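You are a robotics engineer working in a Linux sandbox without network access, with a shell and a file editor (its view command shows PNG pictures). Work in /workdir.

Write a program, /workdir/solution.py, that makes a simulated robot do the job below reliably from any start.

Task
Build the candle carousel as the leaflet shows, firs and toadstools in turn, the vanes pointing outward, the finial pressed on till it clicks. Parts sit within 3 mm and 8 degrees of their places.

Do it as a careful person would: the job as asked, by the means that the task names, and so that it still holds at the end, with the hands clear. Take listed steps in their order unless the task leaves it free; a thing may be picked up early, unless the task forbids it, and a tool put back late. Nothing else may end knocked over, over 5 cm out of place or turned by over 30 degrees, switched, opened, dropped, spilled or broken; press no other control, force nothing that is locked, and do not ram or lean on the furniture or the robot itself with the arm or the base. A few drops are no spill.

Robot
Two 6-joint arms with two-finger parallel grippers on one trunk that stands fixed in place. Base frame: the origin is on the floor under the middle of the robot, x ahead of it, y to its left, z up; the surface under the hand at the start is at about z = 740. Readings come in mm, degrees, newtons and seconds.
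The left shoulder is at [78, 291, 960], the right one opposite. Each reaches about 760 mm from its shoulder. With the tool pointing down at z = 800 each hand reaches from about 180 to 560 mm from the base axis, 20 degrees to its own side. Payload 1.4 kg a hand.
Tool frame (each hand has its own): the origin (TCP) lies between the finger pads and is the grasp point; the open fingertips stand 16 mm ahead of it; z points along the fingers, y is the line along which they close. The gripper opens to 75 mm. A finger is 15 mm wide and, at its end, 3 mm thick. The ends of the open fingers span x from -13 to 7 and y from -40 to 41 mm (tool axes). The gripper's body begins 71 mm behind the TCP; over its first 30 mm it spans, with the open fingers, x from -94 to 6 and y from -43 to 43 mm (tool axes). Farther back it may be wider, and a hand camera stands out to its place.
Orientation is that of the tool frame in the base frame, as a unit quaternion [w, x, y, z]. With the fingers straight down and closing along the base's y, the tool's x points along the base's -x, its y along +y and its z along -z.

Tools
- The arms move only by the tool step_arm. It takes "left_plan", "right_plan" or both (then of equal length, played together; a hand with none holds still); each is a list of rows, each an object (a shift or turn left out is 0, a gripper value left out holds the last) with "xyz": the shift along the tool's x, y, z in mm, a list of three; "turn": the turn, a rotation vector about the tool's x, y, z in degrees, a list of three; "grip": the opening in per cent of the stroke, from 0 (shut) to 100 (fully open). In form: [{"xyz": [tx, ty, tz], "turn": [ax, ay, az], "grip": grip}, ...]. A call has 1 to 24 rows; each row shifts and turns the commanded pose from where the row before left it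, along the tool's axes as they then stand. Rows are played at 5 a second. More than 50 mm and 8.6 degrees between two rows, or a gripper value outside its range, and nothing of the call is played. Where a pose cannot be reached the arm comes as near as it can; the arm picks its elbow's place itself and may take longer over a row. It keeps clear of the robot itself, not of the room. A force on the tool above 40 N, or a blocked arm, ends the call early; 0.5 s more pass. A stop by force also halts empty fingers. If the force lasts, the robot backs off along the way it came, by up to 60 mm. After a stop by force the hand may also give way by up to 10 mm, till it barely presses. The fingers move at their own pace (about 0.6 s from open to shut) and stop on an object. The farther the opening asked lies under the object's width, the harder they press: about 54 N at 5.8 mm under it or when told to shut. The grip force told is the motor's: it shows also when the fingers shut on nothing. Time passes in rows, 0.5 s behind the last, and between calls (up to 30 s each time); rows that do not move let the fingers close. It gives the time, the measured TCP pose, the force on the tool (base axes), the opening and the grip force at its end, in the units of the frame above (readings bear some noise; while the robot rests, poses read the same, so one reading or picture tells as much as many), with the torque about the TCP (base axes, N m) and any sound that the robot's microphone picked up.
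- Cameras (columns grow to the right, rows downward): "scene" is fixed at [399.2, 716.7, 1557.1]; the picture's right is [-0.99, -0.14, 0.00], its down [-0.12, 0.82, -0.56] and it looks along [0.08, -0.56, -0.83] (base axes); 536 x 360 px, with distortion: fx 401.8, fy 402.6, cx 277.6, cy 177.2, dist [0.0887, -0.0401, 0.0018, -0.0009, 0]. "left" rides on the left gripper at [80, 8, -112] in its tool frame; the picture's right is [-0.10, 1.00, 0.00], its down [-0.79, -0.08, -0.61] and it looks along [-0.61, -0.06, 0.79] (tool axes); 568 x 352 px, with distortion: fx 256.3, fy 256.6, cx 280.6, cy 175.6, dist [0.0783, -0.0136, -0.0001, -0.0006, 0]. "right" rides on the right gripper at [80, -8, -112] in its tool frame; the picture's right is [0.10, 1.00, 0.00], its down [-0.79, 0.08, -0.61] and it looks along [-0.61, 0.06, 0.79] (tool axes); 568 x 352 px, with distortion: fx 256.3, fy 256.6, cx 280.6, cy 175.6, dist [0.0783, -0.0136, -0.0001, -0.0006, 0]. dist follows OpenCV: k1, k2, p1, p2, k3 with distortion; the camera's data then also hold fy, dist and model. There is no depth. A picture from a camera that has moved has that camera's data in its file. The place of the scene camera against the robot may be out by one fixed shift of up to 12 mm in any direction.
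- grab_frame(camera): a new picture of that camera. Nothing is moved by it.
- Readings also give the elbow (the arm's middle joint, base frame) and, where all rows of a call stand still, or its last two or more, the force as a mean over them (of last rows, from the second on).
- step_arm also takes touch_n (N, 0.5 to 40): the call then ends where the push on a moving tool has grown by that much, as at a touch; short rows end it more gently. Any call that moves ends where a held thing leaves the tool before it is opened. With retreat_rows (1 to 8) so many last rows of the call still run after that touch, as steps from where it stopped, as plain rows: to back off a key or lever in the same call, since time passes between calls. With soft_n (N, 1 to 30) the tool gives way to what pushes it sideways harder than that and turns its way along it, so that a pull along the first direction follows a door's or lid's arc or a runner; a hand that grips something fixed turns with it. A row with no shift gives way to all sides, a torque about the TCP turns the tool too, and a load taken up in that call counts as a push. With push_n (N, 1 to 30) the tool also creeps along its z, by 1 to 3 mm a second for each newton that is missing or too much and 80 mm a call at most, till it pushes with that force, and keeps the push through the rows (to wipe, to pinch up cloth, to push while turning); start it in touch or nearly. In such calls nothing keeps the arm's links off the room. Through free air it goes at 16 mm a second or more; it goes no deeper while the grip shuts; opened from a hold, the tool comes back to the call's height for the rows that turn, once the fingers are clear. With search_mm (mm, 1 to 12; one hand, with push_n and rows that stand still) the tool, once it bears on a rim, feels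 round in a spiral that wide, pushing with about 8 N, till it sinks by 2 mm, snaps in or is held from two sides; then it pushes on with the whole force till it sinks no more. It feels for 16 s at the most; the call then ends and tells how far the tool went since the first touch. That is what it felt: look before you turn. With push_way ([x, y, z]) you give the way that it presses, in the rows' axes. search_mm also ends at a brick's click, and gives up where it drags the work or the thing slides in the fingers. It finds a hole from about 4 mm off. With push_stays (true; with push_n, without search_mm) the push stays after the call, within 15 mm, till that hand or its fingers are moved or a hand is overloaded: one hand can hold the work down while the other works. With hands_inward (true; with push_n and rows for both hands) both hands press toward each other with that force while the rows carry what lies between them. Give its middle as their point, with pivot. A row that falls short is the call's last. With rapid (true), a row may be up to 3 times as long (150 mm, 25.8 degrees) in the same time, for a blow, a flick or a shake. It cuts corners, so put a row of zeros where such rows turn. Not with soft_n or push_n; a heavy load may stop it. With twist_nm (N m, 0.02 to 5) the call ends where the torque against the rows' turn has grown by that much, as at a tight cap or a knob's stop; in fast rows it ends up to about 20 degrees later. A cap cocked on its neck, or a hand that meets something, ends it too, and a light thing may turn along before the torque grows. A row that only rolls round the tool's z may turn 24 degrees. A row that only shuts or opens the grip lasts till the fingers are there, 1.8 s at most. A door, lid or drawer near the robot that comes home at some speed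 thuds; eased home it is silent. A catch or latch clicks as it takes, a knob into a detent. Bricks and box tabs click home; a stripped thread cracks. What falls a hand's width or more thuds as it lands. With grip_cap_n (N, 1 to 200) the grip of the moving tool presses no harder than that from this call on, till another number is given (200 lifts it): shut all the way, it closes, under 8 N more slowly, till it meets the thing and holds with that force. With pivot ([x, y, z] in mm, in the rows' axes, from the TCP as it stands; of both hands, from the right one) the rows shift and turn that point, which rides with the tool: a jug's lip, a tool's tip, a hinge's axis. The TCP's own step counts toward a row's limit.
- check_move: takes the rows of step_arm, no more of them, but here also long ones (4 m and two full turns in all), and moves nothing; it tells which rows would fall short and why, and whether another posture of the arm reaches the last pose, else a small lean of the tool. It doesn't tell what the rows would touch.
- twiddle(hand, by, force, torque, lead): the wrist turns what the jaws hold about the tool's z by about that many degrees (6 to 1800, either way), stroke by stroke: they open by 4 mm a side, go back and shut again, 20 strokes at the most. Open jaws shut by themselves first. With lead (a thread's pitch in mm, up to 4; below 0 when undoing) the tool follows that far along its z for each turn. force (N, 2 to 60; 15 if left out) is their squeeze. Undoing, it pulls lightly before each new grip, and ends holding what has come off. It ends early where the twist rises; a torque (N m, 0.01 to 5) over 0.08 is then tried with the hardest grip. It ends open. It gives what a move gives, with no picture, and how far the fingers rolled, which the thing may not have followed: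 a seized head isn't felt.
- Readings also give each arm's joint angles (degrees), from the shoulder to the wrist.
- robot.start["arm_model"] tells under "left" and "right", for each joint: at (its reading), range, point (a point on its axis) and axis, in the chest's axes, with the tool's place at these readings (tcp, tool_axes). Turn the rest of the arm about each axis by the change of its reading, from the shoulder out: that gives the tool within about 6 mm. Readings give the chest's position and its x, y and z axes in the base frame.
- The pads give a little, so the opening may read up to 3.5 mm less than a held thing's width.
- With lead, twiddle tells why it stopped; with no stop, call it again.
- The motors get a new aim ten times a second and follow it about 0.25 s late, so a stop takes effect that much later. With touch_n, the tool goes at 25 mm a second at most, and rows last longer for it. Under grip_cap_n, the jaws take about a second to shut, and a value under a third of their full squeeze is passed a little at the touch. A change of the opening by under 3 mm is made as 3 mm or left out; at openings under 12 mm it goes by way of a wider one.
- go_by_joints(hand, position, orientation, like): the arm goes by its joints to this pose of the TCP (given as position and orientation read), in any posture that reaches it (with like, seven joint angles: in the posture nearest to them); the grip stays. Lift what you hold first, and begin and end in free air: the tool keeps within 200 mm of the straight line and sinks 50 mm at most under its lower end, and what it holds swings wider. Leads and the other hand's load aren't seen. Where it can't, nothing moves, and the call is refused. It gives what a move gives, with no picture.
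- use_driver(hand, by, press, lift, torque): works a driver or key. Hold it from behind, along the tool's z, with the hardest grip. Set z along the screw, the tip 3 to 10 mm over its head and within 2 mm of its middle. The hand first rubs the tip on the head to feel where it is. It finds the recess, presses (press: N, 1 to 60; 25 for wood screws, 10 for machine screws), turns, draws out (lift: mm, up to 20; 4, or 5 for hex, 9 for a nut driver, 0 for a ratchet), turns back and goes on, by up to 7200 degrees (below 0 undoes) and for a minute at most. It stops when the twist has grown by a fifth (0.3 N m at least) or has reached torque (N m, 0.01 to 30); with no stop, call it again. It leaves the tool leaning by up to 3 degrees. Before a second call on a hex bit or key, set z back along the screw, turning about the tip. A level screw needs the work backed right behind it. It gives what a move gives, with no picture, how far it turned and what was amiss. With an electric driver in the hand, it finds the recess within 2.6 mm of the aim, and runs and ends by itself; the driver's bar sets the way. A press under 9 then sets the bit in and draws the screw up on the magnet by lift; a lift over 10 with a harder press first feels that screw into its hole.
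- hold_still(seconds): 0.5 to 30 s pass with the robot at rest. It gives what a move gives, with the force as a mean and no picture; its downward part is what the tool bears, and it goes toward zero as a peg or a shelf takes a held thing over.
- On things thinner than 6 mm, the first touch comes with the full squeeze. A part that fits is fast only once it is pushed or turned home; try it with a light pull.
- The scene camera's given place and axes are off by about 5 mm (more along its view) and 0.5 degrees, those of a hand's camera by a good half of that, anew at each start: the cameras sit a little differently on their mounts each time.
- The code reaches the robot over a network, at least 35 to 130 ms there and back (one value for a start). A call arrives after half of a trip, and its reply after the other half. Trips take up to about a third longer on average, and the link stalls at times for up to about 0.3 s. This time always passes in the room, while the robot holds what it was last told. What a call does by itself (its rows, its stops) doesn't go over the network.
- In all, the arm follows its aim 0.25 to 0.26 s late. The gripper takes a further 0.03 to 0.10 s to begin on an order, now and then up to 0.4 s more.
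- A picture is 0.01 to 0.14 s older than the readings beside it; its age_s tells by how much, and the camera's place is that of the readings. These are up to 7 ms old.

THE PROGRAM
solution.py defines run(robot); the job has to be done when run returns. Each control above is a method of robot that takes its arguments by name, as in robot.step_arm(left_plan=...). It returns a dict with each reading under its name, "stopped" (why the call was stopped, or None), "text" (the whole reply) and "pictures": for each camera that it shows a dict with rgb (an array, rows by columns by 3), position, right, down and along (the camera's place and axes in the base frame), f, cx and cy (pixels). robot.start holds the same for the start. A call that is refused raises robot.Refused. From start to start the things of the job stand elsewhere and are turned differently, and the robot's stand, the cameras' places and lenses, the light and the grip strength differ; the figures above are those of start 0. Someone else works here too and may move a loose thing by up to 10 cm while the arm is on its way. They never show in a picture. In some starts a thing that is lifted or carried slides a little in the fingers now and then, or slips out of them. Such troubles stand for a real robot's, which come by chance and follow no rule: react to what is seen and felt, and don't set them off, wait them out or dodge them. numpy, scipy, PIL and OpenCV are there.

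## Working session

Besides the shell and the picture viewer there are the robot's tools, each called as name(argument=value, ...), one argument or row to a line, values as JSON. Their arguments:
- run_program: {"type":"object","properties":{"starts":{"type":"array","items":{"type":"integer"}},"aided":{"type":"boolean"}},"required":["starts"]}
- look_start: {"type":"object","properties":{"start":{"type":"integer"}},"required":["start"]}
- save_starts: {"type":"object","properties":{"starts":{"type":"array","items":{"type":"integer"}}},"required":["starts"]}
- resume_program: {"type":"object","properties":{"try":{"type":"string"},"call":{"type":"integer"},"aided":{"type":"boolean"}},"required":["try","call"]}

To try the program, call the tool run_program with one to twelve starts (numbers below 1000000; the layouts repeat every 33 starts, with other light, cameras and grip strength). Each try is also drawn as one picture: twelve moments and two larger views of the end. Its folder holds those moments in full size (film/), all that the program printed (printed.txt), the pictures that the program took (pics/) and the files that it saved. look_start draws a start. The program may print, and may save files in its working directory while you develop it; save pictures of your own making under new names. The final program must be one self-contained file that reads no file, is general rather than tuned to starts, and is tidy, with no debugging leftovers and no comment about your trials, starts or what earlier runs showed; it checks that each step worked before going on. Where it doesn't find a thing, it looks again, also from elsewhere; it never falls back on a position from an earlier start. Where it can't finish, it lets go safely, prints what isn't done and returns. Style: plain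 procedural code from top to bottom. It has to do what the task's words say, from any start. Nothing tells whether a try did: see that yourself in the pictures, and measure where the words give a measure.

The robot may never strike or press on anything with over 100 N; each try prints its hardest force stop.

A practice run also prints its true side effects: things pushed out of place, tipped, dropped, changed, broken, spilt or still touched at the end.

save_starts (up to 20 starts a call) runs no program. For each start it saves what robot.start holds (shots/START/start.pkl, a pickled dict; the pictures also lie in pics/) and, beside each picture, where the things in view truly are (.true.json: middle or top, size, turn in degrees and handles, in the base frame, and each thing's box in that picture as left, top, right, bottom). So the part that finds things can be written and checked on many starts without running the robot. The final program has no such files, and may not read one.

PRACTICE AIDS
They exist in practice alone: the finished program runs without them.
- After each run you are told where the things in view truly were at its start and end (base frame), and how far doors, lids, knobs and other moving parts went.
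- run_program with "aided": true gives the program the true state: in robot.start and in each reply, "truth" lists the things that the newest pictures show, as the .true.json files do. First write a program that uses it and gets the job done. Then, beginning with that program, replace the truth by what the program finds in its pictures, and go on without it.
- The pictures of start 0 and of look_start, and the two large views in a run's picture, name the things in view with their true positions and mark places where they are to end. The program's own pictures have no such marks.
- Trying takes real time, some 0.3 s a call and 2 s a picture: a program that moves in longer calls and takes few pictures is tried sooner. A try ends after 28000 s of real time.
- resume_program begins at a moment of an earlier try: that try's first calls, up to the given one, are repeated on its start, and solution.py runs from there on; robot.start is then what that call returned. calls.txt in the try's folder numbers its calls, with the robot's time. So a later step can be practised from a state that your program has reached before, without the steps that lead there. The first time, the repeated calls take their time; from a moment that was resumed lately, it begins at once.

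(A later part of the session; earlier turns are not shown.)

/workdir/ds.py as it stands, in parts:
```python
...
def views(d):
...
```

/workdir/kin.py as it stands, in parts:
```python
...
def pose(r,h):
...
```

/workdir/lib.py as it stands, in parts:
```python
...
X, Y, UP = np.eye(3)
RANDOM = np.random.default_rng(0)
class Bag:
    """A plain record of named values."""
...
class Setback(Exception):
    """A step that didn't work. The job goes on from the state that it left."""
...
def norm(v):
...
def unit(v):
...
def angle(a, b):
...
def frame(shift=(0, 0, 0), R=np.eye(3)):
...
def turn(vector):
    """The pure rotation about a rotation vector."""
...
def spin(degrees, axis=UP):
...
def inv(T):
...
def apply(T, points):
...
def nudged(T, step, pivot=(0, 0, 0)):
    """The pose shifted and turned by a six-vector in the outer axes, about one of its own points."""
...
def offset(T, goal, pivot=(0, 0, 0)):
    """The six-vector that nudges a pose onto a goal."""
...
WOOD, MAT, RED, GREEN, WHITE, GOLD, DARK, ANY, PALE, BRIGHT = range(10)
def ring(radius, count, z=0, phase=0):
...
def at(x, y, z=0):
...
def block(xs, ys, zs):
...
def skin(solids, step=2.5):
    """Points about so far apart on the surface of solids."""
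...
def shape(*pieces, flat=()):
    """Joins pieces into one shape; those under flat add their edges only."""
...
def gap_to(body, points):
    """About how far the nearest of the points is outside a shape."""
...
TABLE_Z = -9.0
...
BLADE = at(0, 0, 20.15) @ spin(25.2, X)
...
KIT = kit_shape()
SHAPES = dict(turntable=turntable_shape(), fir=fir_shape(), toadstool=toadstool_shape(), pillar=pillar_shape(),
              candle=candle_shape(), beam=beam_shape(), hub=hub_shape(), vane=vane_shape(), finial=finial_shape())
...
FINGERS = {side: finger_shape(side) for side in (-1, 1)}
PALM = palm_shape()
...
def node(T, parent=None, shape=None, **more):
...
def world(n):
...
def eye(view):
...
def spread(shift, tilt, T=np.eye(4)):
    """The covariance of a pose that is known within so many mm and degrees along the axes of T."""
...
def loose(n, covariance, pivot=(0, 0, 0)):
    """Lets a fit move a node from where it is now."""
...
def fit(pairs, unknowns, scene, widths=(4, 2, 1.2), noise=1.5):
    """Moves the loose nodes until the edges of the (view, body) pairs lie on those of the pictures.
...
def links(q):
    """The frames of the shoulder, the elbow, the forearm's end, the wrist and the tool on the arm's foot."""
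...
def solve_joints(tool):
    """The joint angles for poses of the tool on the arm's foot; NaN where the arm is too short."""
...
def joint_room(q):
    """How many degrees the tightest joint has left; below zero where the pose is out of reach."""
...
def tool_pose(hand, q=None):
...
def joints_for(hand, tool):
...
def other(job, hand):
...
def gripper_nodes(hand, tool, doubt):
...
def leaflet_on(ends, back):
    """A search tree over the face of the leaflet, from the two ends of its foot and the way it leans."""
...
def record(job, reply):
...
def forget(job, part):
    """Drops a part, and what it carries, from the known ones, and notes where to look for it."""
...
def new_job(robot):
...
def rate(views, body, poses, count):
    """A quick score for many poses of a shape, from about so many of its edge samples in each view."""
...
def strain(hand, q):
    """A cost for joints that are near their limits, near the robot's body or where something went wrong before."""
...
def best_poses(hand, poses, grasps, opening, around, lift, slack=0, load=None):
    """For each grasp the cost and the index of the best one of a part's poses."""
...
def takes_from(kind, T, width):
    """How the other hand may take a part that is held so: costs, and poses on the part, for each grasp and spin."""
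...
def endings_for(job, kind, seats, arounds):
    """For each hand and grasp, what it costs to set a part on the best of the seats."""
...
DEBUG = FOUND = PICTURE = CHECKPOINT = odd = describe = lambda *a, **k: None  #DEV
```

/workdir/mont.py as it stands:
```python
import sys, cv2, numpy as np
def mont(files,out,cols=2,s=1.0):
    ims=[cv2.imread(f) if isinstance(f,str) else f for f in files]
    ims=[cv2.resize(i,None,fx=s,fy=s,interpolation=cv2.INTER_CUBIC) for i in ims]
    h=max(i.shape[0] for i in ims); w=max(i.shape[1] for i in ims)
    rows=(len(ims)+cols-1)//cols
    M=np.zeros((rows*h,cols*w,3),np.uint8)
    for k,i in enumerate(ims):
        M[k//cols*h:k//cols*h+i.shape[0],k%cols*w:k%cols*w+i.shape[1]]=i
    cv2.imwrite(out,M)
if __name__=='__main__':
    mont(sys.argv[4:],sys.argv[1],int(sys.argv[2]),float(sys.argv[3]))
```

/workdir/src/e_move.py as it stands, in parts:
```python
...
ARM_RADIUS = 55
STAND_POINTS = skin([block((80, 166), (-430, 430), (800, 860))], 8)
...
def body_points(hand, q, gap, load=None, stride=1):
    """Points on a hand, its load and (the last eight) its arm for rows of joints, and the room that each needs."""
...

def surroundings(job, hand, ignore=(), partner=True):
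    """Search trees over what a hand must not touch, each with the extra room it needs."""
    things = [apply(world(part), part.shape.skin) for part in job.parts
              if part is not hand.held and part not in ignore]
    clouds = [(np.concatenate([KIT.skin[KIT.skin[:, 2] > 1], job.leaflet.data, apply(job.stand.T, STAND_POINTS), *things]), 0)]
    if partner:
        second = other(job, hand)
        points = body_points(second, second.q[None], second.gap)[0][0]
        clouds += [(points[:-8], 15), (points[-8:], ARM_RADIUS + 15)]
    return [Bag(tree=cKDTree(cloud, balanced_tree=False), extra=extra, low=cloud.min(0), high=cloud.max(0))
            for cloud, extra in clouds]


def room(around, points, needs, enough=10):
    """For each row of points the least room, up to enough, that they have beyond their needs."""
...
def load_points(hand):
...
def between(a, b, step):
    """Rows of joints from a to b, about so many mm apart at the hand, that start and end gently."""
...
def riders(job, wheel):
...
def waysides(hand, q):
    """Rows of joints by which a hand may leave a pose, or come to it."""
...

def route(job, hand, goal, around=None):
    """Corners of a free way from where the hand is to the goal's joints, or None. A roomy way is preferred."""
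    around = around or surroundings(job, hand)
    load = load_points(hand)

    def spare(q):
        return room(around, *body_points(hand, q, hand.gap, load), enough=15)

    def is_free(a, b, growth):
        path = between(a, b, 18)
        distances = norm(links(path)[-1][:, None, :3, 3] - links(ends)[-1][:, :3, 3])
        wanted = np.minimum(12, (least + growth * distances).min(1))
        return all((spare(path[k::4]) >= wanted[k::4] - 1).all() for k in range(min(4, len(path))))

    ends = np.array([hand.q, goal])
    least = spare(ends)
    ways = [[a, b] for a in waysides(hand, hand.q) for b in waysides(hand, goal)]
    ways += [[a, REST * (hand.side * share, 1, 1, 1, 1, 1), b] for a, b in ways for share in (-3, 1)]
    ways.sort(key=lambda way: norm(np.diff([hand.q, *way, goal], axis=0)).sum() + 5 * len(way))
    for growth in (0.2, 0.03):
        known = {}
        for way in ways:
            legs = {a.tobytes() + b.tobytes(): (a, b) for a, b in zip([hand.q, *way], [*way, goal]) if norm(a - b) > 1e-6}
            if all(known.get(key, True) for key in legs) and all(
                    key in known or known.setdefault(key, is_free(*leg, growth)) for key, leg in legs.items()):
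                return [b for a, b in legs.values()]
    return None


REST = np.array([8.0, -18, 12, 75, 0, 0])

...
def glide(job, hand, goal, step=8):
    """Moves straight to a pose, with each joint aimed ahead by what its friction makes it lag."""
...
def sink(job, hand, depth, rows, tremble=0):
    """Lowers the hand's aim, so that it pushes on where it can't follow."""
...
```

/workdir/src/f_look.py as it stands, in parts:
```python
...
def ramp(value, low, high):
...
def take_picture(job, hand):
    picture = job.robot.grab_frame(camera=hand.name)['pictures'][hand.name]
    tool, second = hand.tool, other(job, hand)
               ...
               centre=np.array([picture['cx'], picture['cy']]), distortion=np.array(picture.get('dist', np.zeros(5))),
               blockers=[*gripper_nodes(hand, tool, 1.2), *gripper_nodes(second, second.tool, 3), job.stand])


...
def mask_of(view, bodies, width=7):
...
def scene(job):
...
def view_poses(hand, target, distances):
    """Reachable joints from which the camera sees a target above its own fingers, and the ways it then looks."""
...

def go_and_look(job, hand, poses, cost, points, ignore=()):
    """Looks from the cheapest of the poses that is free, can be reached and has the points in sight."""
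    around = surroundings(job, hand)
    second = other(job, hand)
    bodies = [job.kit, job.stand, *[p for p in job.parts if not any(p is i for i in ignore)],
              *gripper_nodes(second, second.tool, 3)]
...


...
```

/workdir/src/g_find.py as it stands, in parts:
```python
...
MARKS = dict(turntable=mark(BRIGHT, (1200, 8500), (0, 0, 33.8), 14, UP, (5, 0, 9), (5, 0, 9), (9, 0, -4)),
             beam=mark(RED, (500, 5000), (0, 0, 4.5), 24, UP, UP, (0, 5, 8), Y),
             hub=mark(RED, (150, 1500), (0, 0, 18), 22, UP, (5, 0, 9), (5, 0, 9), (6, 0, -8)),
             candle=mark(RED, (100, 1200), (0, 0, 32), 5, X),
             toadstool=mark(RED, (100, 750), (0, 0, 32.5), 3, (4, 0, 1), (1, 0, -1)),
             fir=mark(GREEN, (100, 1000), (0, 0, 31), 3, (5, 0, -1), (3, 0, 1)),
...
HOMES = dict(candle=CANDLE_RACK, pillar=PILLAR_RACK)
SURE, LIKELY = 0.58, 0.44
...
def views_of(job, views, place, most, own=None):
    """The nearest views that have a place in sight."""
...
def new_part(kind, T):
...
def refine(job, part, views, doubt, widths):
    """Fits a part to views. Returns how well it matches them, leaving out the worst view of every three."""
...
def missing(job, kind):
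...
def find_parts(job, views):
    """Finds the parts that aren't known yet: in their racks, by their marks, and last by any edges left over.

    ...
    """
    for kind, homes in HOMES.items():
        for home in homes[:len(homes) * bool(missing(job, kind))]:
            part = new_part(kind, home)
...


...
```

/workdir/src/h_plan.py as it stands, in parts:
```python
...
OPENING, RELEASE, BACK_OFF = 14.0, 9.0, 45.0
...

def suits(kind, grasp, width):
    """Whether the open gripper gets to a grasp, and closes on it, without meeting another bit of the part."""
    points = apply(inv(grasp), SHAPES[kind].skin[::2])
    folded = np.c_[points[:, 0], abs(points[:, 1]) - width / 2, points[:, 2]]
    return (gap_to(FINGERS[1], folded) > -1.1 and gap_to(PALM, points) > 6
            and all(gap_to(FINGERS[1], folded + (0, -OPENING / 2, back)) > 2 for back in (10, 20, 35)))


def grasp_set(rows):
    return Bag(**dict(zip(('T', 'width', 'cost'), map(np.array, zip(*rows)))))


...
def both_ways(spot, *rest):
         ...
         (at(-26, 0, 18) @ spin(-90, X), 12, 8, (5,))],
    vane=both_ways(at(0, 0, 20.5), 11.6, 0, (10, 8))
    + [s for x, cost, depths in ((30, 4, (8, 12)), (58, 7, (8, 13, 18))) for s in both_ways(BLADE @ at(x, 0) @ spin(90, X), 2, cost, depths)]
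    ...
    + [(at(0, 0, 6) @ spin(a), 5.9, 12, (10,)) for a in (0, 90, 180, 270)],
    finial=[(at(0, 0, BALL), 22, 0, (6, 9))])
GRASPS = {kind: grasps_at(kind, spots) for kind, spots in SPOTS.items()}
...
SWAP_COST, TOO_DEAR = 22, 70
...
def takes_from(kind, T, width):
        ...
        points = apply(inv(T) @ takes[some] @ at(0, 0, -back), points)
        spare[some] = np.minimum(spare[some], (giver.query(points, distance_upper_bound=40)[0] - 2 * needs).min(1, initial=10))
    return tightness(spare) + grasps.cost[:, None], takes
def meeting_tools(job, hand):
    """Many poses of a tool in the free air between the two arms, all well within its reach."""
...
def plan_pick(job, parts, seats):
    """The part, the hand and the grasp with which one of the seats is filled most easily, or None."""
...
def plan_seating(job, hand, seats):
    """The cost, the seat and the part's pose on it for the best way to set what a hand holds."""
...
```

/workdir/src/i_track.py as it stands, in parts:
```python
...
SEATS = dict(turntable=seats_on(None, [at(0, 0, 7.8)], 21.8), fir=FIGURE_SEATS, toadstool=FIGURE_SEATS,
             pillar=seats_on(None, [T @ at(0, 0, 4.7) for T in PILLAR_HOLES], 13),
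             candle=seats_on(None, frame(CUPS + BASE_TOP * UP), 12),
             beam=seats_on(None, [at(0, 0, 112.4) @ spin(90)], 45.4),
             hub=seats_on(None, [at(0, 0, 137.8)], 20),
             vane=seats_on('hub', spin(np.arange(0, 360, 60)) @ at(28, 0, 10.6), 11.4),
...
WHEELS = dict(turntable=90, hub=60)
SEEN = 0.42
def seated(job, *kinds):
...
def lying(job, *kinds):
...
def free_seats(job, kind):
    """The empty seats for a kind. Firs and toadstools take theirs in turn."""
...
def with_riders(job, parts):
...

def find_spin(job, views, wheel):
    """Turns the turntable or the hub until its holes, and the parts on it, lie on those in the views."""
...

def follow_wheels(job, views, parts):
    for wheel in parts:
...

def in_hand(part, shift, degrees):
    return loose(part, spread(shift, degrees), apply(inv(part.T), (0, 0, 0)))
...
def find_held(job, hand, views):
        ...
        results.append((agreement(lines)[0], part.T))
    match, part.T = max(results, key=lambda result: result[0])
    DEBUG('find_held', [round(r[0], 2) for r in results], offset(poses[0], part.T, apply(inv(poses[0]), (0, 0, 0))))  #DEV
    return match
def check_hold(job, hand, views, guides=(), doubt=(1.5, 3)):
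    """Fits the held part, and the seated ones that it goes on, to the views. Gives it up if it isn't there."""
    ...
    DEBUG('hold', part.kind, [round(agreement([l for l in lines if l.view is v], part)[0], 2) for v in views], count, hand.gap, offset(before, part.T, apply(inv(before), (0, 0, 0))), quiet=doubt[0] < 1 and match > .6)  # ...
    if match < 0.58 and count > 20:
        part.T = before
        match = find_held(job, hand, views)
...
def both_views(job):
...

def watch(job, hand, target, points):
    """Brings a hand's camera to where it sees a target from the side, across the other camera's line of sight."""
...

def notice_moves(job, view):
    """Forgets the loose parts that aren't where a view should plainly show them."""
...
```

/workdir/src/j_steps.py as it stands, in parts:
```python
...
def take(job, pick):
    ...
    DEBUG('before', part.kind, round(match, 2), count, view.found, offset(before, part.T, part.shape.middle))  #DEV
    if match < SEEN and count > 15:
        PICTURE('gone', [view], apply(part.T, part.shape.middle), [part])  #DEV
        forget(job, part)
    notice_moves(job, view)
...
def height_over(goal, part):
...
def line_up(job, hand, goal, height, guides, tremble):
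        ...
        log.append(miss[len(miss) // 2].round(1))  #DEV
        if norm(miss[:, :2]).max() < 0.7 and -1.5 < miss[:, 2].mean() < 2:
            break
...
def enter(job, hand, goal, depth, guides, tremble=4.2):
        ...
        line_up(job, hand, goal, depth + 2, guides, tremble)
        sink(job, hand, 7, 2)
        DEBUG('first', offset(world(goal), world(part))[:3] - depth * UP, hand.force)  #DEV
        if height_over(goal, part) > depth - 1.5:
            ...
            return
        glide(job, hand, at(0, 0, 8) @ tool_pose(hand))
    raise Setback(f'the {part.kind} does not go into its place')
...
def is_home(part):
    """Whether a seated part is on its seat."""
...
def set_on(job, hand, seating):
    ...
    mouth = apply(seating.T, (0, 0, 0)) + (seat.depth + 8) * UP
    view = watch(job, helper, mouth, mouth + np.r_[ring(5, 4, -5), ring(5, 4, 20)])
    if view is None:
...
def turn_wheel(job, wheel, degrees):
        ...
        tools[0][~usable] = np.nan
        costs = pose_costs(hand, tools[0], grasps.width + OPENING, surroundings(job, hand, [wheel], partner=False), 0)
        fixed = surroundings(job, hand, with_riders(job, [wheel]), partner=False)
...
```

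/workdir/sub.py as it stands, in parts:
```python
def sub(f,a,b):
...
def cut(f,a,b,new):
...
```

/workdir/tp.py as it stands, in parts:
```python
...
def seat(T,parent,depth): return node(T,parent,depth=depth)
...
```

```bash
cd /workdir; cat > e1.py <<'EOF'
from sub import *
# a. route with random exits
cut('e_move.py','def route(job, hand, goal, around=None):','REST = np.array','''def way_out(hand, q, spare, is_free):
    """Rows of joints that lead from a pose to ever more room, found by trying short moves at random."""
    chain = [q]
    for size in (8, 14, 24, 40):
        tool = tool_pose(hand, chain[-1])
        drift = np.r_[RANDOM.dirichlet((1, 1), 80).T[0][:, None] * (UP + tool[:3, 2]) - tool[:3, 2]]
        steps = RANDOM.normal(size=(80, 6)) * size * (0.5, 0.5, 0.5, 0.2, 0.2, 0.2) + np.c_[size * drift, 0 * drift]
        rows = joints_for(hand, nudged(tool, steps))
        rows = rows[joint_room(rows) > min(-2, joint_room(q))]
        roomiest = rows[np.argsort(-spare(rows, 60, 5))[:6]] if len(rows) else []
        chain += next(([row] for row in roomiest if is_free(chain[-1], row, 0)), [])
    return chain


def route(job, hand, goal, around=None):
    """Corners of a free way from where the hand is to the goal's joints, or None. A roomy way is preferred."""
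    around = around or surroundings(job, hand)
    load, ends, known = load_points(hand), np.array([hand.q, goal]), {}

    def spare(q, enough=15, stride=1):
        return room(around, *body_points(hand, q, hand.gap, load, stride), enough)

    def is_free(a, b, growth):
        key = (a.tobytes(), b.tobytes(), growth)
        if key not in known:
            path = between(a, b, 18)
            distances = norm(links(path)[-1][:, None, :3, 3] - links(ends)[-1][:, :3, 3])
            wanted = np.minimum(12, (least + growth * distances).min(1))
            known[key] = all((spare(path[k::4]) >= wanted[k::4] - 1).all() for k in range(min(4, len(path))))
        return known[key]

    least = spare(ends)
    for growth in (0.2, 0.03, 0, 0, 0):
        out, back = ([end] if growth else way_out(hand, end, spare, is_free) for end in ends)
        ways = [[a, b] for a in waysides(hand, out[-1]) for b in waysides(hand, back[-1])]
        ways += [[a, REST * (hand.side * share, 1, 1, 1, 1, 1), b] for a, b in ways for share in (-3, 1)]
        for way in sorted(ways, key=lambda way: norm(np.diff([out[-1], *way, back[-1]], axis=0)).sum() + 5 * len(way)):
            corners = [*out, *way, *back[::-1]]
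            legs = [(a, b) for a, b in zip(corners, corners[1:]) if norm(a - b) > 1e-6]
            if all(known.get((a.tobytes(), b.tobytes(), growth), True) for a, b in legs) and all(
                    is_free(a, b, growth) for a, b in legs):
                return [b for a, b in legs]
    return None


''')
sub('e_move.py',"drift = np.r_[RANDOM.dirichlet((1, 1), 80).T[0][:, None] * (UP + tool[:3, 2]) - tool[:3, 2]]","drift = RANDOM.dirichlet((1, 1), 80) @ [UP, -tool[:3, 2]]")
# b. arm-arm clearance
cut('e_move.py','def surroundings(','    return [Bag(tree','''def surroundings(job, hand, ignore=(), partner=(0,)):
    """Search trees over what a hand must not touch, each with the extra room it needs.

    The other arm counts where it is, lowered by each of the heights under partner.
    """
    things = [apply(world(part), part.shape.skin) for part in job.parts
              if part is not hand.held and part not in ignore]
    fixed = [KIT.skin[KIT.skin[:, 2] > 1], job.leaflet.data, apply(job.stand.T, STAND_POINTS)]
    clouds = [(np.concatenate(fixed + things), 0)]
    if partner:
        second = other(job, hand)
        points = body_points(second, second.q[None], second.gap)[0] - np.outer(partner, UP)[:, None]
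        clouds += [(points[:, :-8].reshape(-1, 3), 28), (points[:, -8:].reshape(-1, 3), ARM_RADIUS + 20)]
''')
import re,glob
for f in glob.glob('src/*.py'):
    s=open(f).read(); open(f,'w').write(s.replace('partner=False','partner=()'))
sub('f_look.py','def go_and_look(job, hand, poses, cost, points, ignore=()):','def go_and_look(job, hand, poses, cost, points, ignore=(), partner=(0,)):')
sub('f_look.py','''    around = surroundings(job, hand)
    second = other(job, hand)
    bodies''','''    around = surroundings(job, hand, partner=partner)
    second = other(job, hand)
    bodies''')
cut('i_track.py','def watch(','def notice_moves','''def watch(job, hand, target, points, descent):
    """Brings a hand's camera to where it sees a target across the other camera's line of sight.

    It looks along the holder's line of closing if it can, and leaves the holder room to come down.
    """
    holder = other(job, hand)
    poses, tool = view_poses(hand, target, (190, 230, 280, 340)), tool_pose(holder)
    cost = (60 * abs(poses.ways @ unit(target - apply(tool, holder.mount[:3, 3]))) - 15 * abs(poses.ways @ tool[:3, 1])
            + 0.2 * poses.distance + 20 * poses.across + 0.5 * abs(angle(poses.ways, -UP) - 60))
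    return go_and_look(job, hand, poses, cost + strain(hand, poses.q), points, [holder.held], (0, descent / 2, descent))


''')
sub('j_steps.py','ring(5, 4, 20)])','ring(5, 4, 20)], seat.depth + 25)')
# c. find_spin
cut('i_track.py','def find_spin(','def follow_wheels','''def spin_match(job, views, wheel, degrees):
    """How well a wheel's holes, and the parts on it, match the views when it is turned about so far. Also its pose."""
    bodies = [body for body in with_riders(job, [wheel]) if body.kind != 'finial']
    poses, wheel.T = [body.T for body in bodies], wheel.T @ spin(degrees)
    free = [loose(wheel, spread(0.5, (1, 1, 3))), *map(swaying, bodies[1:])] if bodies[1:] else []
    lines = fit([(view, body) for view in views for body in bodies], free, scene(job), (3, 2) if free else (2,))[0]
    matches = [np.concatenate([[]] + [line.match[(line.left == DARK) | (body is not wheel)]
                                      for line in lines if line.body is body]) for body in bodies]
    result = np.mean([(match.sum() + 3) / (len(match) + 10) for match in matches]), wheel.T
    for body, body.T in zip(bodies, poses):
        pass
    return result


def find_spin(job, views, wheel):
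    """Turns the turntable or the hub until its holes, and the parts on it, lie on those in the views."""
    carried = [rider for rider in riders(job, wheel) if rider.kind != 'finial']
    turns = np.arange(-WHEELS[wheel.kind] / 2, WHEELS[wheel.kind] / 2, 3)
    results = [spin_match(job, views, wheel, 0)]
    if carried and results[0][0] > 0.5:
        turns = []
    elif carried:
        for view in views:
            view.covered = mask_of(view, view.blockers + [hand.held for hand in job.hands if hand.held])
        turns = np.arange(-180, 180, 1.5)
        scores = sum(rate(views, part.shape, wheel.T @ spin(turns) @ part.T, 60) for part in carried)
        peaks = scores == np.max([np.roll(scores, k) for k in range(-8, 9)], 0)
        turns = turns[peaks][np.argsort(-scores[peaks])[:4]]
    results += [spin_match(job, views, wheel, degrees) for degrees in turns]
    turns = np.r_[0, turns]
    best = np.argmax([match for match, _ in results] - 0.05 * ramp(abs(turns), 0, 20))
    DEBUG('spin', wheel.kind, turns[best], str(np.sort([r[0] for r in results])[-4:].round(2)), round(results[0][0], 2), quiet=not best and results[0][0] > .5)  #DEV
    if results[best][0] > 0.33:
        wheel.T = results[best][1]


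''')
sub('i_track.py','''    for body, body.T in zip(bodies, poses):
        pass
''','''    for body, pose in zip(bodies, poses):
        body.T = pose
''')
# d. check_hold
sub('i_track.py','''    if match < 0.58 and count > 20:
''','''    if min([line.match.mean() for line in lines if line.body is part and len(line.match) > 20], default=1) < 0.45:
''')
sub('i_track.py','''    match, part.T = max(results, key=lambda result: result[0])
''','''    match, part.T = results[np.argmax([match - 0.06 * bool(k) for k, (match, _) in enumerate(results)])]
''')
# e. enter
sub('j_steps.py','''        if norm(miss[:, :2]).max() < 0.7 and -1.5 < miss[:, 2].mean() < 2:''','''        if norm(miss[:, :2]).max() < 0.8 and miss[:, 2].mean() < 2.5:''')
cut('j_steps.py','''        sink(job, hand, 7, 2)
''','''        glide(job, hand, at(0, 0, 8)''','''        for push, rows, wiggle in ((height_over(goal, part) - depth + 5, 2, 0), (1, 4, 2.5)):
            sink(job, hand, push, rows, wiggle)
            check_hold(job, hand, both_views(job), guides, (0.7, 1))
            DEBUG('entry', offset(world(goal), world(part))[:3] - depth * UP, hand.force)  #DEV
            if height_over(goal, part) < depth - 1.8:
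                return
''')
# h. fingers
sub('f_look.py',"*gripper_nodes(second, second.tool, 3), job.stand])","*gripper_nodes(second, second.tool, 3.5), job.stand])")
EOF
python3 e1.py && ./build.sh; cat tp.py; grep -n "def describe" -A4 dev.py; ls ds | head -50
```

```text
from dev import *
print(len(GRIPPER),{k:len(g.T) for k,g in GRASPS.items()},{k:len(g.T) for k,g in AXLES.items()})
def offline(s):
    job,V=pickle.load(open(f'/workdir/ds/{s}.pkl','rb')); job=Bag(**vars(job)); job.hands=[Bag(**vars(h)) for h in job.hands]; job.kit=node(np.eye(4),shape=KIT)
    job.parts=[new_part(k,T) for k,T,m in pickle.load(open(f'ds/p{s}.pkl','rb'))]
    job.leaflet=leaflet_on(block(230,(-380,380),TABLE_Z),X)
    for h in job.hands: h.shunned=[]; h.q=h.aim=REST*(h.side,1,1,1,1,1); h.meetings=meeting_tools(job,h); h.fix=np.eye(4)
    return job
def seat(T,parent,depth): return node(T,parent,depth=depth)
if __name__=='__main__':
 for s in map(int,sys.argv[1:]):
    job=offline(s); out=f'{s} {job.stand.T[:2,3].round()}:'; t=time.time(); done={}
    for kind in ('turntable','fir','toadstool','pillar','candle','beam','hub','vane','finial'):
        tt,hub=done.get('turntable'),done.get('hub')
        S=dict(turntable=lambda:[seat(at(0,0,7.8),None,21.8)],fir=lambda:[seat(frame(p),tt,7.5) for p in ring(33,4,26.3)[::2]],toadstool=lambda:[seat(frame(p),tt,7.5) for p in ring(33,4,26.3)[1::2]],
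          pillar=lambda:[seat(T@at(0,0,4.7),None,13) for T in PILLAR_HOLES],candle=lambda:[seat(frame(c+17.7*UP),None,12) for c in CUPS],beam=lambda:[seat(at(0,0,112.4)@spin(90),None,45.4)],
          hub=lambda:[seat(at(0,0,137.8),None,20)],vane=lambda:[seat(spin(a)@at(28,0,10.6),hub,13.4) for a in range(0,360,60)],finial=lambda:[seat(at(0,0,39),hub,9)])[kind]()
        loose_=[p for p in job.parts if p.kind==kind]; out+=' '+kind[:3]; turns=0
        while S and loose_:
            pl=plan_pick(job,loose_,S)
            if pl is None or pl.cost>TOO_DEAR:
                if S[0].parent is not None and turns<4:
                    a=[(160-np.degrees(np.arctan2(*world(x)[1::-1,3]))+180)%360-180 for x in S]; a=min(a,key=abs)
                    if abs(a)>15: S[0].parent.T=S[0].parent.T@spin(np.clip(a,-60,60)); out+=' T'; turns+=1; continue
                if pl is None: out+=f' FAIL({[(apply(p.T,p.shape.middle).round().tolist(),round(angle(p.T[:3,2],UP))) for p in loose_]})'; pl=Bag(part=loose_[0],cost=0,swaps=0,hand=job.hands[0],width=0)
            out+=f' {pl.hand.name[0]}{"x"*pl.swaps}{pl.cost:.0f}'; loose_.remove(pl.part); turns=0
            k=int(np.argmin([abs((160-np.degrees(np.arctan2(*world(x)[1::-1,3]))+180)%360-180) for x in S]))
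            if not pl.swaps and pl.width:
                pl.hand.held=pl.part; pl.part.T=inv(pl.T); pl.hand.width=pl.width; k=S.index(plan_seating(job,pl.hand,S).seat); pl.hand.held=None
            g=S.pop(k); pl.part.T,pl.part.parent=g.T@(spin(RANDOM.uniform(0,360)) if kind in('turntable','hub') else np.eye(4)),g.parent; done[kind]=pl.part
    print(out,f'{time.time()-t:.0f}s',flush=True)
86:def describe(g): 
87-    z=g.T[:3,2]; return f'at{apply(g.T,(0,0,0))} w{g.width} tilt{angle(z,-UP):.0f}'
88-def motions(x):
89-    """(hand, aims of the rows, reading before, reading after) of each step_arm call"""
90-    R=load(x); job=new_job(Bag(start=R[0])); aim={h.name:links(h.q)[-1] for h in job.hands}; out=[]
0.pkl
1.pkl
10.pkl
11.pkl
12.pkl
13.pkl
14.pkl
15.pkl
16.pkl
17.pkl
18.pkl
19.pkl
2.pkl
20.pkl
21.pkl
22.pkl
23.pkl
24.pkl
25.pkl
26.pkl
27.pkl
28.pkl
29.pkl
3.pkl
30.pkl
31.pkl
32.pkl
4.pkl
5.pkl
6.pkl
7.pkl
8.pkl
9.pkl
p0.pkl
p1.pkl
p10.pkl
p11.pkl
p12.pkl
p13.pkl
p14.pkl
p15.pkl
p16.pkl
p17.pkl
p18.pkl
p19.pkl
p2.pkl
p20.pkl
p21.pkl
p22.pkl
p23.pkl
```

```bash
cd /workdir; sed -n 84,110p dev.py; ls runs; ls runs/*/rec.pkl | tail -20; du -sh runs
```

```text
    for h in job.hands: h.origin=inv(K)@h.foot; h.q=h.aim=REST*(h.side,1,1,1,1,1)
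    return job
def describe(g): 
    z=g.T[:3,2]; return f'at{apply(g.T,(0,0,0))} w{g.width} tilt{angle(z,-UP):.0f}'
def motions(x):
    """(hand, aims of the rows, reading before, reading after) of each step_arm call"""
    R=load(x); job=new_job(Bag(start=R[0])); aim={h.name:links(h.q)[-1] for h in job.hands}; out=[]
    for name,kw,r in R[1:]:
        if name!='step_arm' or isinstance(r,tuple): continue
        for h in job.hands:
            if h.name+'_plan' in kw:
                P=[aim[h.name]]
                for row in kw[h.name+'_plan']: P.append(P[-1]@frame(row.get('xyz',(0,0,0)))@turn(row.get('turn',(0,0,0))))
                aim[h.name]=P[-1]; q=h.q; record(job,r); out.append((h.name,solve_joints(np.array(P)),q,h.q))
    return out
def cache_survey(d):
    s=int(d.split('start')[-1]); job,V=replay_survey(d); job.robot=None
    for v in V: v.image=None; v.likeness=None
    pickle.dump((job,V),open(f'/workdir/ds/{s%33}.pkl','wb'))
def survey_of(s):
    job,V=pickle.load(open(f'/workdir/ds/{s%33}.pkl','rb')); job.kit.shape=KIT; job.leaflet=leaflet_on(block(170, (-380, 380), TABLE_Z), X)
    for v in V: v.image=cv2.GaussianBlur(v.rgb.astype(np.float32),(0,0),0.6); v.likeness=colour_maps(v)
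    job.views=[v for v in V if v.found]; return job
002_start1
004_start0
005_start2
006_start2
007_start27
008_start27
009_start27
010_start27
011_start2
011_start5
012_start27
013_start27
014_start27
015_start27
015_start38
016_start27
017_start27
018_start33
018_start34
018_start35
018_start36
018_start37
018_start39
018_start40
018_start41
018_start42
018_start43
018_start44
018_start45
019_start38
019_start46
019_start47
019_start48
019_start49
019_start50
019_start51
019_start52
019_start53
019_start54
019_start55
019_start56
020_start57
020_start58
020_start59
020_start60
020_start61
020_start62
020_start63
020_start64
020_start65
021_start27
runs/019_start46/rec.pkl
runs/019_start47/rec.pkl
runs/019_start48/rec.pkl
runs/019_start49/rec.pkl
runs/019_start50/rec.pkl
runs/019_start51/rec.pkl
runs/019_start52/rec.pkl
runs/019_start53/rec.pkl
runs/019_start54/rec.pkl
runs/019_start55/rec.pkl
runs/019_start56/rec.pkl
runs/020_start57/rec.pkl
runs/020_start58/rec.pkl
runs/020_start59/rec.pkl
runs/020_start60/rec.pkl
runs/020_start61/rec.pkl
runs/020_start62/rec.pkl
runs/020_start63/rec.pkl
runs/020_start64/rec.pkl
runs/020_start65/rec.pkl
2.2G	runs
```

```bash
cd /workdir; export OMP_NUM_THREADS=1 OPENBLAS_NUM_THREADS=1; cat > tk.py <<'EOF'
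from dev import *
rows=[]
for d in sorted(glob.glob('runs/020_*'))[:5]:
    R=load(d); job=new_job(Bag(start=R[0])); aim={h.name:links(h.q)[-1] for h in job.hands}; ok=True
    for name,kw,r in R[1:]:
        if name!='step_arm' or isinstance(r,tuple): continue
        if r['stopped']: break
        record(job,r)
        for h in job.hands:
            if h.name+'_plan' in kw:
                for row in kw[h.name+'_plan']: aim[h.name]=aim[h.name]@frame(row.get('xyz',(0,0,0)))@turn(row.get('turn',(0,0,0)))
                P=links(h.q+0.01*np.eye(7,6,-1))[-1]; J=offset(P[:1],P[1:])/0.01   # per degree
                W=np.r_[r[h.name+'_force'],r[h.name+'_ft_torque']]
                tau=np.degrees(J[:,:3]/1000)@W[:3]+J[:,3:]@W[3:]
                rows.append(np.r_[solve_joints(aim[h.name])-h.q,tau,h.q])
A=np.array(rows); print(A.shape)
for j in range(6):
    e,t=A[:,j],A[:,6+j]; k=np.polyfit(e,t,1); print(j,'err',e.mean().round(2),e.std().round(2),'tau',t.mean().round(2),t.std().round(2),'slope Nm/deg',k.round(3),'r',np.corrcoef(e,t)[0,1].round(2))
EOF
python3 tk.py; grep -n "pushed" runs/021_start27/log.txt | head -20
```

```text
(147, 18)
0 err 0.03 0.32 tau 0.02 0.22 slope Nm/deg [-0.23  0.03] r -0.34
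1 err -0.04 0.56 tau 0.02 0.33 slope Nm/deg [0.27 0.03] r 0.45
2 err 0.01 0.6 tau -0.06 0.74 slope Nm/deg [-0.65 -0.05] r -0.53
3 err -0.03 0.42 tau -0.03 0.53 slope Nm/deg [ 0.26 -0.03] r 0.2
4 err -0.09 0.34 tau 0.01 0.12 slope Nm/deg [0.04 0.02] r 0.11
5 err 0.04 0.41 tau -0.0 0.08 slope Nm/deg [-0.06  0.  ] r -0.33
24: 96 pushed [-0.3 0.2 0. 1.2 1.9 0.9] [-5. 3.9 7.7] False
50: 135 pushed [-0. 0.2 0.2 0.6 -2. 0.3] [2.4 -0.5 5.1] False
96: 206 pushed [-0.3 0.4 -0.8 -0.6 0.4 1.3] [-0.6 0.3 4.4] False
120: 250 pushed [0.1 -0.3 -0.3 1.2 -0.3 -2.2] [-1.1 1. 5.3] False
152: 299 pushed [-0.5 -0.6 0.5 -2.4 -1.5 8.2] [-2.1 2.8 4.2] False
172: 330 pushed [0.4 -0.1 0.4 1.3 2.4 6.5] [-5.7 3.4 8.3] False
200: 381 pushed [0.1 0.1 0.3 -0.2 -0.2 0.1] [0.1 -0.2 5.3] False
232: 440 pushed [0.3 -0.1 -0. -0.1 -0.3 0.2] [0.9 0.8 3.8] False
255: 487 pushed [0.6 1. -0.4 0.3 -0.3 0.2] [-1.7 -2.6 6.1] False
274: 521 pushed [0.5 -0.2 -0. 0.2 -0.4 0.2] [-1.7 0.3 4.7] False
292: 551 pushed [0.5 0.5 -0.1 0.2 -0.7 0.1] [-2.8 -1.6 4.9] False
319: 604 pushed [0.6 0.1 0.1 -0. -0.6 0. ] [-1. 0.5 4.4] False
341: 643 pushed [2.4 -0.5 -0.3 -0.9 -1.4 0.3] [0. 0.9 2.6] False
369: 700 pushed [0.4 0.2 0.2 0.4 -2.4 -1.5] [-0.4 0.3 2.2] False
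396: 742 pushed [0.5 -0.1 0.3 1.8 -1.9 -1.5] [-0.8 -1.2 3.2] False
424: 802 pushed [0.6 0.2 0.9 1. -2.9 -1.4] [-1. -1.4 -0.6] False
488: 890 pushed [-1.3 0.6 0.6 3. 0.5 -0.4] [0.6 0.2 1.6] False
525: 950 pushed [2.1 0.9 10.3 0.9 -6.4 4. ] [-0.5 -0.9 3.7] False
528: 953 pushed [2. 1. 10.1 1. -7.9 6.7] [-2.1 1.5 4.2] False
531: 956 pushed [2.2 0.6 11.1 -0.2 -11.3 12.1] [-1.5 1.2 4.5] False
```

```bash
cd /workdir; export OMP_NUM_THREADS=1 OPENBLAS_NUM_THREADS=1; ls runs/00*/rec.pkl runs/01[0-7]*/rec.pkl; sed -i "s#sorted(glob.glob('runs/020_\*'))\[:5\]#[os.path.dirname(f) for f in glob.glob('runs/00*/rec.pkl')+glob.glob('runs/01[0-7]*/rec.pkl')]#" tk.py; sed -i "s#R=load(d); job=new_job(Bag(start=R\[0\]));#R=load(d)\n    if not R or R[0]['time_s']>0: continue\n    job=new_job(Bag(start=R[0]));#" tk.py; sed -i "s#rows.append#if norm(W[:3])>6: rows.append#; s#if r\['stopped'\]: break#if r['stopped'] or 'out of reach' in r['text']: break#" tk.py; echo "print(A[:,:12].round(1)[:40])" >> tk.py; python3 tk.py; head -c 600 runs/021_start27/calls.txt
```

```text
runs/011_start2/rec.pkl
runs/011_start5/rec.pkl
runs/012_start27/rec.pkl
runs/013_start27/rec.pkl
runs/014_start27/rec.pkl
runs/015_start27/rec.pkl
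runs/015_start38/rec.pkl
runs/016_start27/rec.pkl
runs/017_start27/rec.pkl
(12, 18)
0 err 0.11 0.18 tau 0.15 0.23 slope Nm/deg [0.32 0.12] r 0.25
1 err 0.77 0.59 tau -1.73 1.28 slope Nm/deg [ 0.54 -2.14] r 0.25
2 err 0.77 1.04 tau -0.79 1.48 slope Nm/deg [-1.16  0.1 ] r -0.82
3 err -1.21 0.95 tau -0.12 0.89 slope Nm/deg [0.76 0.8 ] r 0.81
4 err 0.05 0.31 tau 0.07 0.11 slope Nm/deg [-0.1   0.07] r -0.27
5 err 0.11 0.22 tau -0.01 0.11 slope Nm/deg [-0.04 -0.01] r -0.09
[[-0.3  0.7 -0.  -1.   0.6 -0.4 -0.1 -1.8 -0.7 -0.2 -0.   0.1]
 [ 0.1  1.7 -0.2 -1.   0.1 -0.   0.4 -1.8  0.3  0.2  0.3  0.1]
 [ 0.1  1.3 -1.3  1.   0.   0.1  0.3  0.8  1.7  1.7  0.1 -0.3]
 [ 0.2  0.7 -0.3  0.1 -0.1  0.1 -0.2  1.1  1.7  1.4 -0.2 -0.2]
 [-0.1 -0.3  1.8 -2.   0.8 -0.1  0.4 -2.3 -2.4 -1.3  0.   0. ]
 [ 0.2  1.6  0.3 -0.4 -0.2  0.4  0.1 -1.8 -0.1 -0.1  0.1 -0. ]
 [ 0.1  0.1  1.9 -1.5 -0.1  0.3  0.3 -2.9 -2.3 -0.8  0.2  0. ]
 [ 0.2  1.   1.8 -2.1 -0.2  0.2 -0.1 -2.8 -1.6 -0.1  0.1  0. ]
 [ 0.   1.   0.7 -1.6 -0.   0.1 -0.1 -2.9 -2.6 -1.2 -0.1 -0. ]
 [ 0.2  0.2  1.7 -2.2  0.1  0.1  0.  -2.7 -2.5 -1.   0.  -0. ]
 [ 0.3  0.1  1.6 -1.9 -0.2  0.1  0.4 -1.7 -0.3  0.1  0.2  0.1]
 [ 0.4  1.2  1.3 -1.9 -0.3  0.5  0.4 -2.  -0.9 -0.1  0.2  0. ]]
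1 2.8 s step_arm
2 5.5 s step_arm
3 7.7 s step_arm
4 7.8 s grab_frame
5 9.1 s step_arm
6 9.1 s grab_frame
7 11.4 s step_arm
8 11.5 s grab_frame
9 14.6 s step_arm
10 14.7 s grab_frame
11 17.6 s step_arm
12 17.6 s grab_frame
13 20.4 s step_arm
14 20.4 s grab_frame
15 23.7 s step_arm
16 23.7 s grab_frame
17 29.2 s step_arm
18 30.0 s step_arm
19 30.0 s grab_frame
20 33.3 s step_arm
21 33.4 s grab_frame
22 36.2 s step_arm
23 36.2 s grab_frame
24 38.5 s step_arm
25 38.5 s grab_frame
26 41.0 s step_arm
27 41.0 s grab_frame
28 44.7 s step_arm
29 44.8 s grab_frame
30 48.2 s step_arm
31 50.4 s step_armls: cannot access 'runs/00*/rec.pkl': No such file or directory
```

```bash
cd /workdir; export OMP_NUM_THREADS=1 OPENBLAS_NUM_THREADS=1; cat > e2.py <<'EOF'
from sub import *
cut('h_plan.py','def suits(','def grasp_set','''def suits(kind, grasp, width):
    """Whether the open gripper gets to a grasp from outside the part, and closes without meeting another bit of it."""
    points = apply(inv(grasp), SHAPES[kind].skin[::2])
    folded = np.c_[points[:, 0], abs(points[:, 1]) - width / 2, points[:, 2]]
    inside = (abs(points[:, 0]) < 15) & (folded[:, 1] < OPENING / 2) & (points[:, 2] < 18 - BACK_OFF)
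    return (not inside.any() and gap_to(FINGERS[1], folded) > -1.1 and gap_to(PALM, points) > 6
            and all(gap_to(FINGERS[1], folded + (0, -OPENING / 2, back)) > 2 for back in (10, 20, 35)))


''')
cut('h_plan.py','    vane=both_ways(','    finial=[','''    vane=both_ways(at(0, 0, 22.5), 11.6, 2, (10,)) + both_ways(BLADE @ at(62, 0), 36, 8, (8, 11))
    + both_ways(BLADE @ at(30, 0) @ spin(90, X), 2, 5, (8, 12)) + both_ways(BLADE @ at(58, 0) @ spin(90, X), 2, 7, (8, 13, 18))
    + [(at(0, 0, 6) @ spin(a), 5.9, 12, (10,)) for a in (0, 90, 180, 270)],
''')
sub('h_plan.py','distance_upper_bound=40)[0] - 2 * needs)','distance_upper_bound=40)[0] - 2 * needs + 1.5)')
sub('i_track.py','''def in_hand(part''','''def find_seated(job, views):
    """Finds the parts that were given up for lost but sit on a seat."""
    for kind, row in SEATS.items():
        for seat in free_seats(job, kind) if row.carrier is None or seated(job, row.carrier) else []:
            part = new_part(kind, world(seat))
            near = views_of(job, views, apply(part.T, MARKS[kind].point), 6) if missing(job, kind) else []
            if len(near) > 1 and refine(job, part, near, spread(1, 2), (3, 1.5)) > SURE:
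                part.T, part.parent, part.seat = inv(world(seat) @ inv(seat.T)) @ part.T, seat.parent, seat
                if is_home(part):
                    job.parts.append(part)
                    follow_wheels(job, near[:3], [part])


def in_hand(part''')
sub('g_find.py','''    for kind, homes in HOMES.items():
        for home''','''    find_seated(job, views)
    for kind, homes in HOMES.items():
        for home''')
sub('g_find.py','in their racks, by their marks','on seats, in racks, by their marks')
sub('j_steps.py','''    if match < SEEN and count > 15:
        forget(job, part)
        raise Setback(f'the {part.kind} is not on its seat')''','''    if part.kind == 'finial' and job.clicked:
        return
    if match < SEEN and count > 15:
        forget(job, part)
        raise Setback(f'the {part.kind} is not on its seat')''')
EOF
python3 e2.py && ./build.sh; cat td.py; cat > tp.py <<'EOF'
from dev import *
def offline(s):
    job,V=pickle.load(open(f'/workdir/ds/{s}.pkl','rb')); job=Bag(**vars(job)); job.hands=[Bag(**vars(h)) for h in job.hands]; job.kit=node(np.eye(4),shape=KIT)
    job.parts=[new_part(k,T) for k,T,m in pickle.load(open(f'ds/p{s}.pkl','rb'))]
    job.leaflet=leaflet_on(block(230,(-380,380),TABLE_Z),X)
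    for h in job.hands: h.shunned=[]; h.q=h.aim=REST*(h.side,1,1,1,1,1); h.meetings=meeting_tools(job,h); h.fix=np.eye(4)
    return job
if __name__=='__main__':
 print({k:len(g.T) for k,g in GRASPS.items()})
 only=[a for a in sys.argv[1:] if not a.isdigit()]
 for s in [int(a) for a in sys.argv[1:] if a.isdigit()]:
    job=offline(s); out=f'{s} {-job.stand.T[:2,3].round()}:'; t=time.time()
    for kind in SEATS:
        if not only or kind in only: out+=' '+kind[:3]
        turns=0
        while lying(job,kind):
            loose_=lying(job,kind); S=free_seats(job,kind); ang=[(340-np.degrees(np.arctan2(*world(x)[1::-1,3])))%360-180 for x in S]; k=int(np.argmin(np.abs(ang)))
            pl=Bag(part=loose_[0],swaps=1)
            if not only or kind in only:
                pl=plan_pick(job,loose_,S)
                if pl is None or pl.cost>TOO_DEAR:
                    if kind in('fir','toadstool','vane') and turns<4 and abs(ang[k])>15: S[0].parent.T=S[0].parent.T@spin(np.clip(ang[k],-60,60)); out+=' T'; turns+=1; continue
                    if pl is None: out+=f' FAIL({[(apply(p.T,p.shape.middle).round().tolist(),round(angle(p.T[:3,2],UP))) for p in loose_]})'; pl=Bag(part=loose_[0],cost=0,swaps=1,hand=job.hands[0],width=0)
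                out+=f' {pl.hand.name[0]}{"x"*pl.swaps}{pl.cost:.0f}'; turns=0
            if not pl.swaps:
                pl.hand.held=pl.part; pl.part.T=inv(pl.T); pl.hand.width=pl.width; k=S.index(plan_seating(job,pl.hand,S).seat); pl.hand.held=None
            g=S[k]; pl.part.T,pl.part.parent,pl.part.seat=g.T@(spin(RANDOM.uniform(0,360)) if kind in WHEELS else np.eye(4)),g.parent,g
    print(out,f'{time.time()-t:.0f}s',flush=True)
EOF
python3 tp.py finial $(seq 0 32) | cut -c1-150
```

```text
from dev import *
verbose='-v' in sys.argv
for s in [int(a) for a in sys.argv[1:] if a!='-v']:
    job=survey_of(s); t=time.time(); L=[]
    lib.FOUND=lambda k,a,p:L.append((k,a,p))
    for v in job.views: v.covered=explained(job,v)
    find_leaflet(job,job.views); [accept(job,p) for p in find_parts(job,job.views)]; out=f'{s}: {time.time()-t:.0f}s tries {len(L)} missing '+str([k for k in COUNTS if missing(job,k)])
    for q in truth_parts(layout_truth(s)):
        c=apply(q.T,q.shape.middle); m=[p for p in job.parts if p.kind==q.kind]
        if not m: continue
        p=min(m,key=lambda p:norm(apply(p.T,p.shape.middle)-c)); d=apply(p.T,p.shape.middle)-c; tl=angle(p.T[:3,2],UP)
        if q.kind=='beam': tl=min(tl,180-tl)
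        if norm(d)>2.5 or abs(tl-q.tilt)>4: out+=f' [{q.kind} {c.round()} d{d.round(1)} tilt {tl:.0f}/{q.tilt}]'
    out+=' low '+' '.join(f'{p.kind}{p.match:.2f}' for p in job.parts if p.match<.56)
    F=[(round(float(p.match),2),k) for k,a,p in L if p is not None and not any(x.kind==k and difference(k,x.T,p.T)<12 for x in job.parts)]
    print(out,'leaf',job.feet[[0,-1],:2].round().tolist() if hasattr(job,'feet') else None,'false',sorted(F)[-1:],flush=True)
    if verbose:
        for k,a,p in L: print('   ',k,a.round(),p and (round(float(p.match),2),len(p.views),apply(p.T,p.shape.middle).round(),round(angle(p.T[:3,2],UP))))
    pickle.dump([(p.kind,p.T,p.match) for p in job.parts],open(f'ds/p{s}.pkl','wb'))
{'turntable': 35, 'fir': 131, 'toadstool': 111, 'pillar': 98, 'candle': 116, 'beam': 232, 'hub': 61, 'vane': 480, 'finial': 72}
0 [437.  66.]: fin l6 2s
1 [537.  14.]: fin r11 1s
2 [390. 165.]: fin l8 2s
3 [486. 165.]: fin r9 1s
4 [538.  17.]: fin r11 1s
5 [588.  16.]: fin FAIL([([-200.0, -340.0, 9.0], 0)]) lx0 3s
6 [537.  17.]: fin r11 1s
7 [439. 164.]: fin l6 2s
8 [538. 165.]: fin l6 2s
9 [488. 113.]: fin l6 2s
10 [537. 164.]: fin l6 1s
11 [488.  65.]: fin l6 2s
12 [537.  14.]: fin FAIL([([-23.0, -390.0, 9.0], 0)]) lx0 4s
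13 [437.  66.]: fin l7 2s
14 [488.  65.]: fin l7 2s
15 [437.  65.]: fin l8 2s
16 [538. -35.]: fin FAIL([([-223.0, -272.0, 2.0], 0)]) lx0 2s
17 [489.  12.]: fin r10 2s
18 [537.  65.]: fin l8 1s
19 [437. 113.]: fin l9 2s
20 [487.  64.]: fin l7 2s
21 [540. -32.]: fin r9 1s
22 [438. 116.]: fin l6 2s
23 [538.  66.]: fin r14 1s
24 [587.  66.]: fin l11 1s
25 [488.  15.]: fin r9 2s
26 [538. 113.]: fin l8 1s
27 [438.  65.]: fin r9 2s
28 [537.  66.]: fin r10 1s
29 [487. -35.]: fin r6 1s
30 [487. 117.]: fin l8 2s
31 [542. -37.]: fin FAIL([([-155.0, -343.0, 9.0], 0)]) lx0 4s
32 [586.  15.]: fin r12 1s
```

```bash
cd /workdir; export OMP_NUM_THREADS=1 OPENBLAS_NUM_THREADS=1; cat > t6.py <<'EOF'
from tp import *
for s in (5,12,16,31):
    job=offline(s)
    for kind in list(SEATS)[:-1]:
        for p in lying(job,kind):
            g=free_seats(job,kind)[0]; p.T,p.parent,p.seat=g.T,g.parent,g
    kind='finial'; S=free_seats(job,kind); G=GRASPS[kind]; part=lying(job,kind)[0]
    pitch=lambda T: np.degrees(np.arctan2(T[0,2],-T[2,2])).round()
    arounds={h:surroundings(job,h,partner=()) for h in job.hands}; E=endings_for(job,kind,S,arounds)
    print(s,part.T[:3,3].round(),part.T[:3,2].round(2))
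    for h in job.hands:
        c,_=best_poses(h,world(part)@SYMMETRY[kind],G,OPENING,surroundings(job,h,[part],partner=()),35)
        print(' ',h.name,'pick',sorted({(int(pitch(G.T[k])),int(c[k])) for k in np.nonzero(np.isfinite(c))[0]})[::2],'\n     end',sorted({(int(pitch(G.T[k])),int(E[h][k])) for k in np.nonzero(np.isfinite(E[h]))[0]})[::2])
    k=[k for k in range(len(G.T)) if pitch(G.T[k])==30][0]
    c,t=takes_from(kind,G.T[k],22); print('  takes',sorted({(int(pitch(G.T[k])),int(c[k].min())) for k in np.nonzero(np.isfinite(c).any(1))[0]}))
EOF
python3 t6.py
```

```text
5 [-200. -340.   -1.] [0. 0. 1.]
  left pick [] 
     end [(40, 6), (50, 3), (60, 3), (70, 3), (80, 3)]
  right pick [(-30, 3), (-20, 10), (-10, 6), (0, 4), (20, 3), (40, 9)] 
     end [(50, 2), (60, 2), (70, 1), (80, 1)]
  takes [(-180, 4), (-180, 6), (-170, 3), (-170, 4), (-160, 4), (-160, 5), (-150, 5), (-150, 7), (-140, 4), (-140, 8), (-130, 10), (-120, 9), (170, 7)]
12 [ -23. -390.   -2.] [-0.  0.  1.]
  left pick [] 
     end [(-40, 8), (-30, 19), (40, 2), (50, 3), (60, 3), (70, 3), (80, 3)]
  right pick [(-30, 4), (-10, 3), (0, 1), (10, 2), (30, 6)] 
     end [(40, 2), (50, 2), (60, 2), (70, 1), (80, 1)]
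  takes [(-180, 4), (-180, 6), (-170, 3), (-170, 4), (-160, 4), (-160, 5), (-150, 5), (-150, 7), (-140, 4), (-140, 8), (-130, 10), (-120, 9), (170, 7)]
16 [-223. -272.   -9.] [ 0. -0.  1.]
  left pick [] 
     end [(40, 2), (50, 3), (60, 3), (70, 3), (80, 3)]
  right pick [(0, 3)] 
     end [(-40, 8), (40, 2), (50, 3), (60, 3), (70, 3), (80, 3)]
  takes [(-180, 4), (-180, 6), (-170, 3), (-170, 4), (-160, 4), (-160, 5), (-150, 5), (-150, 7), (-140, 4), (-140, 8), (-130, 10), (-120, 9), (170, 7)]
31 [-155. -343.   -2.] [0. 0. 1.]
  left pick [] 
     end [(-40, 7), (-30, 8), (30, 1), (40, 1), (50, 2), (60, 2), (70, 2), (80, 1)]
  right pick [(-30, 4), (-20, 11), (-10, 8), (0, 4), (20, 3), (40, 9)] 
     end [(50, 2), (60, 2), (70, 2), (80, 1)]
  takes [(-180, 4), (-180, 6), (-170, 3), (-170, 4), (-160, 4), (-160, 5), (-150, 5), (-150, 7), (-140, 4), (-140, 8), (-130, 10), (-120, 9), (170, 7)]
```

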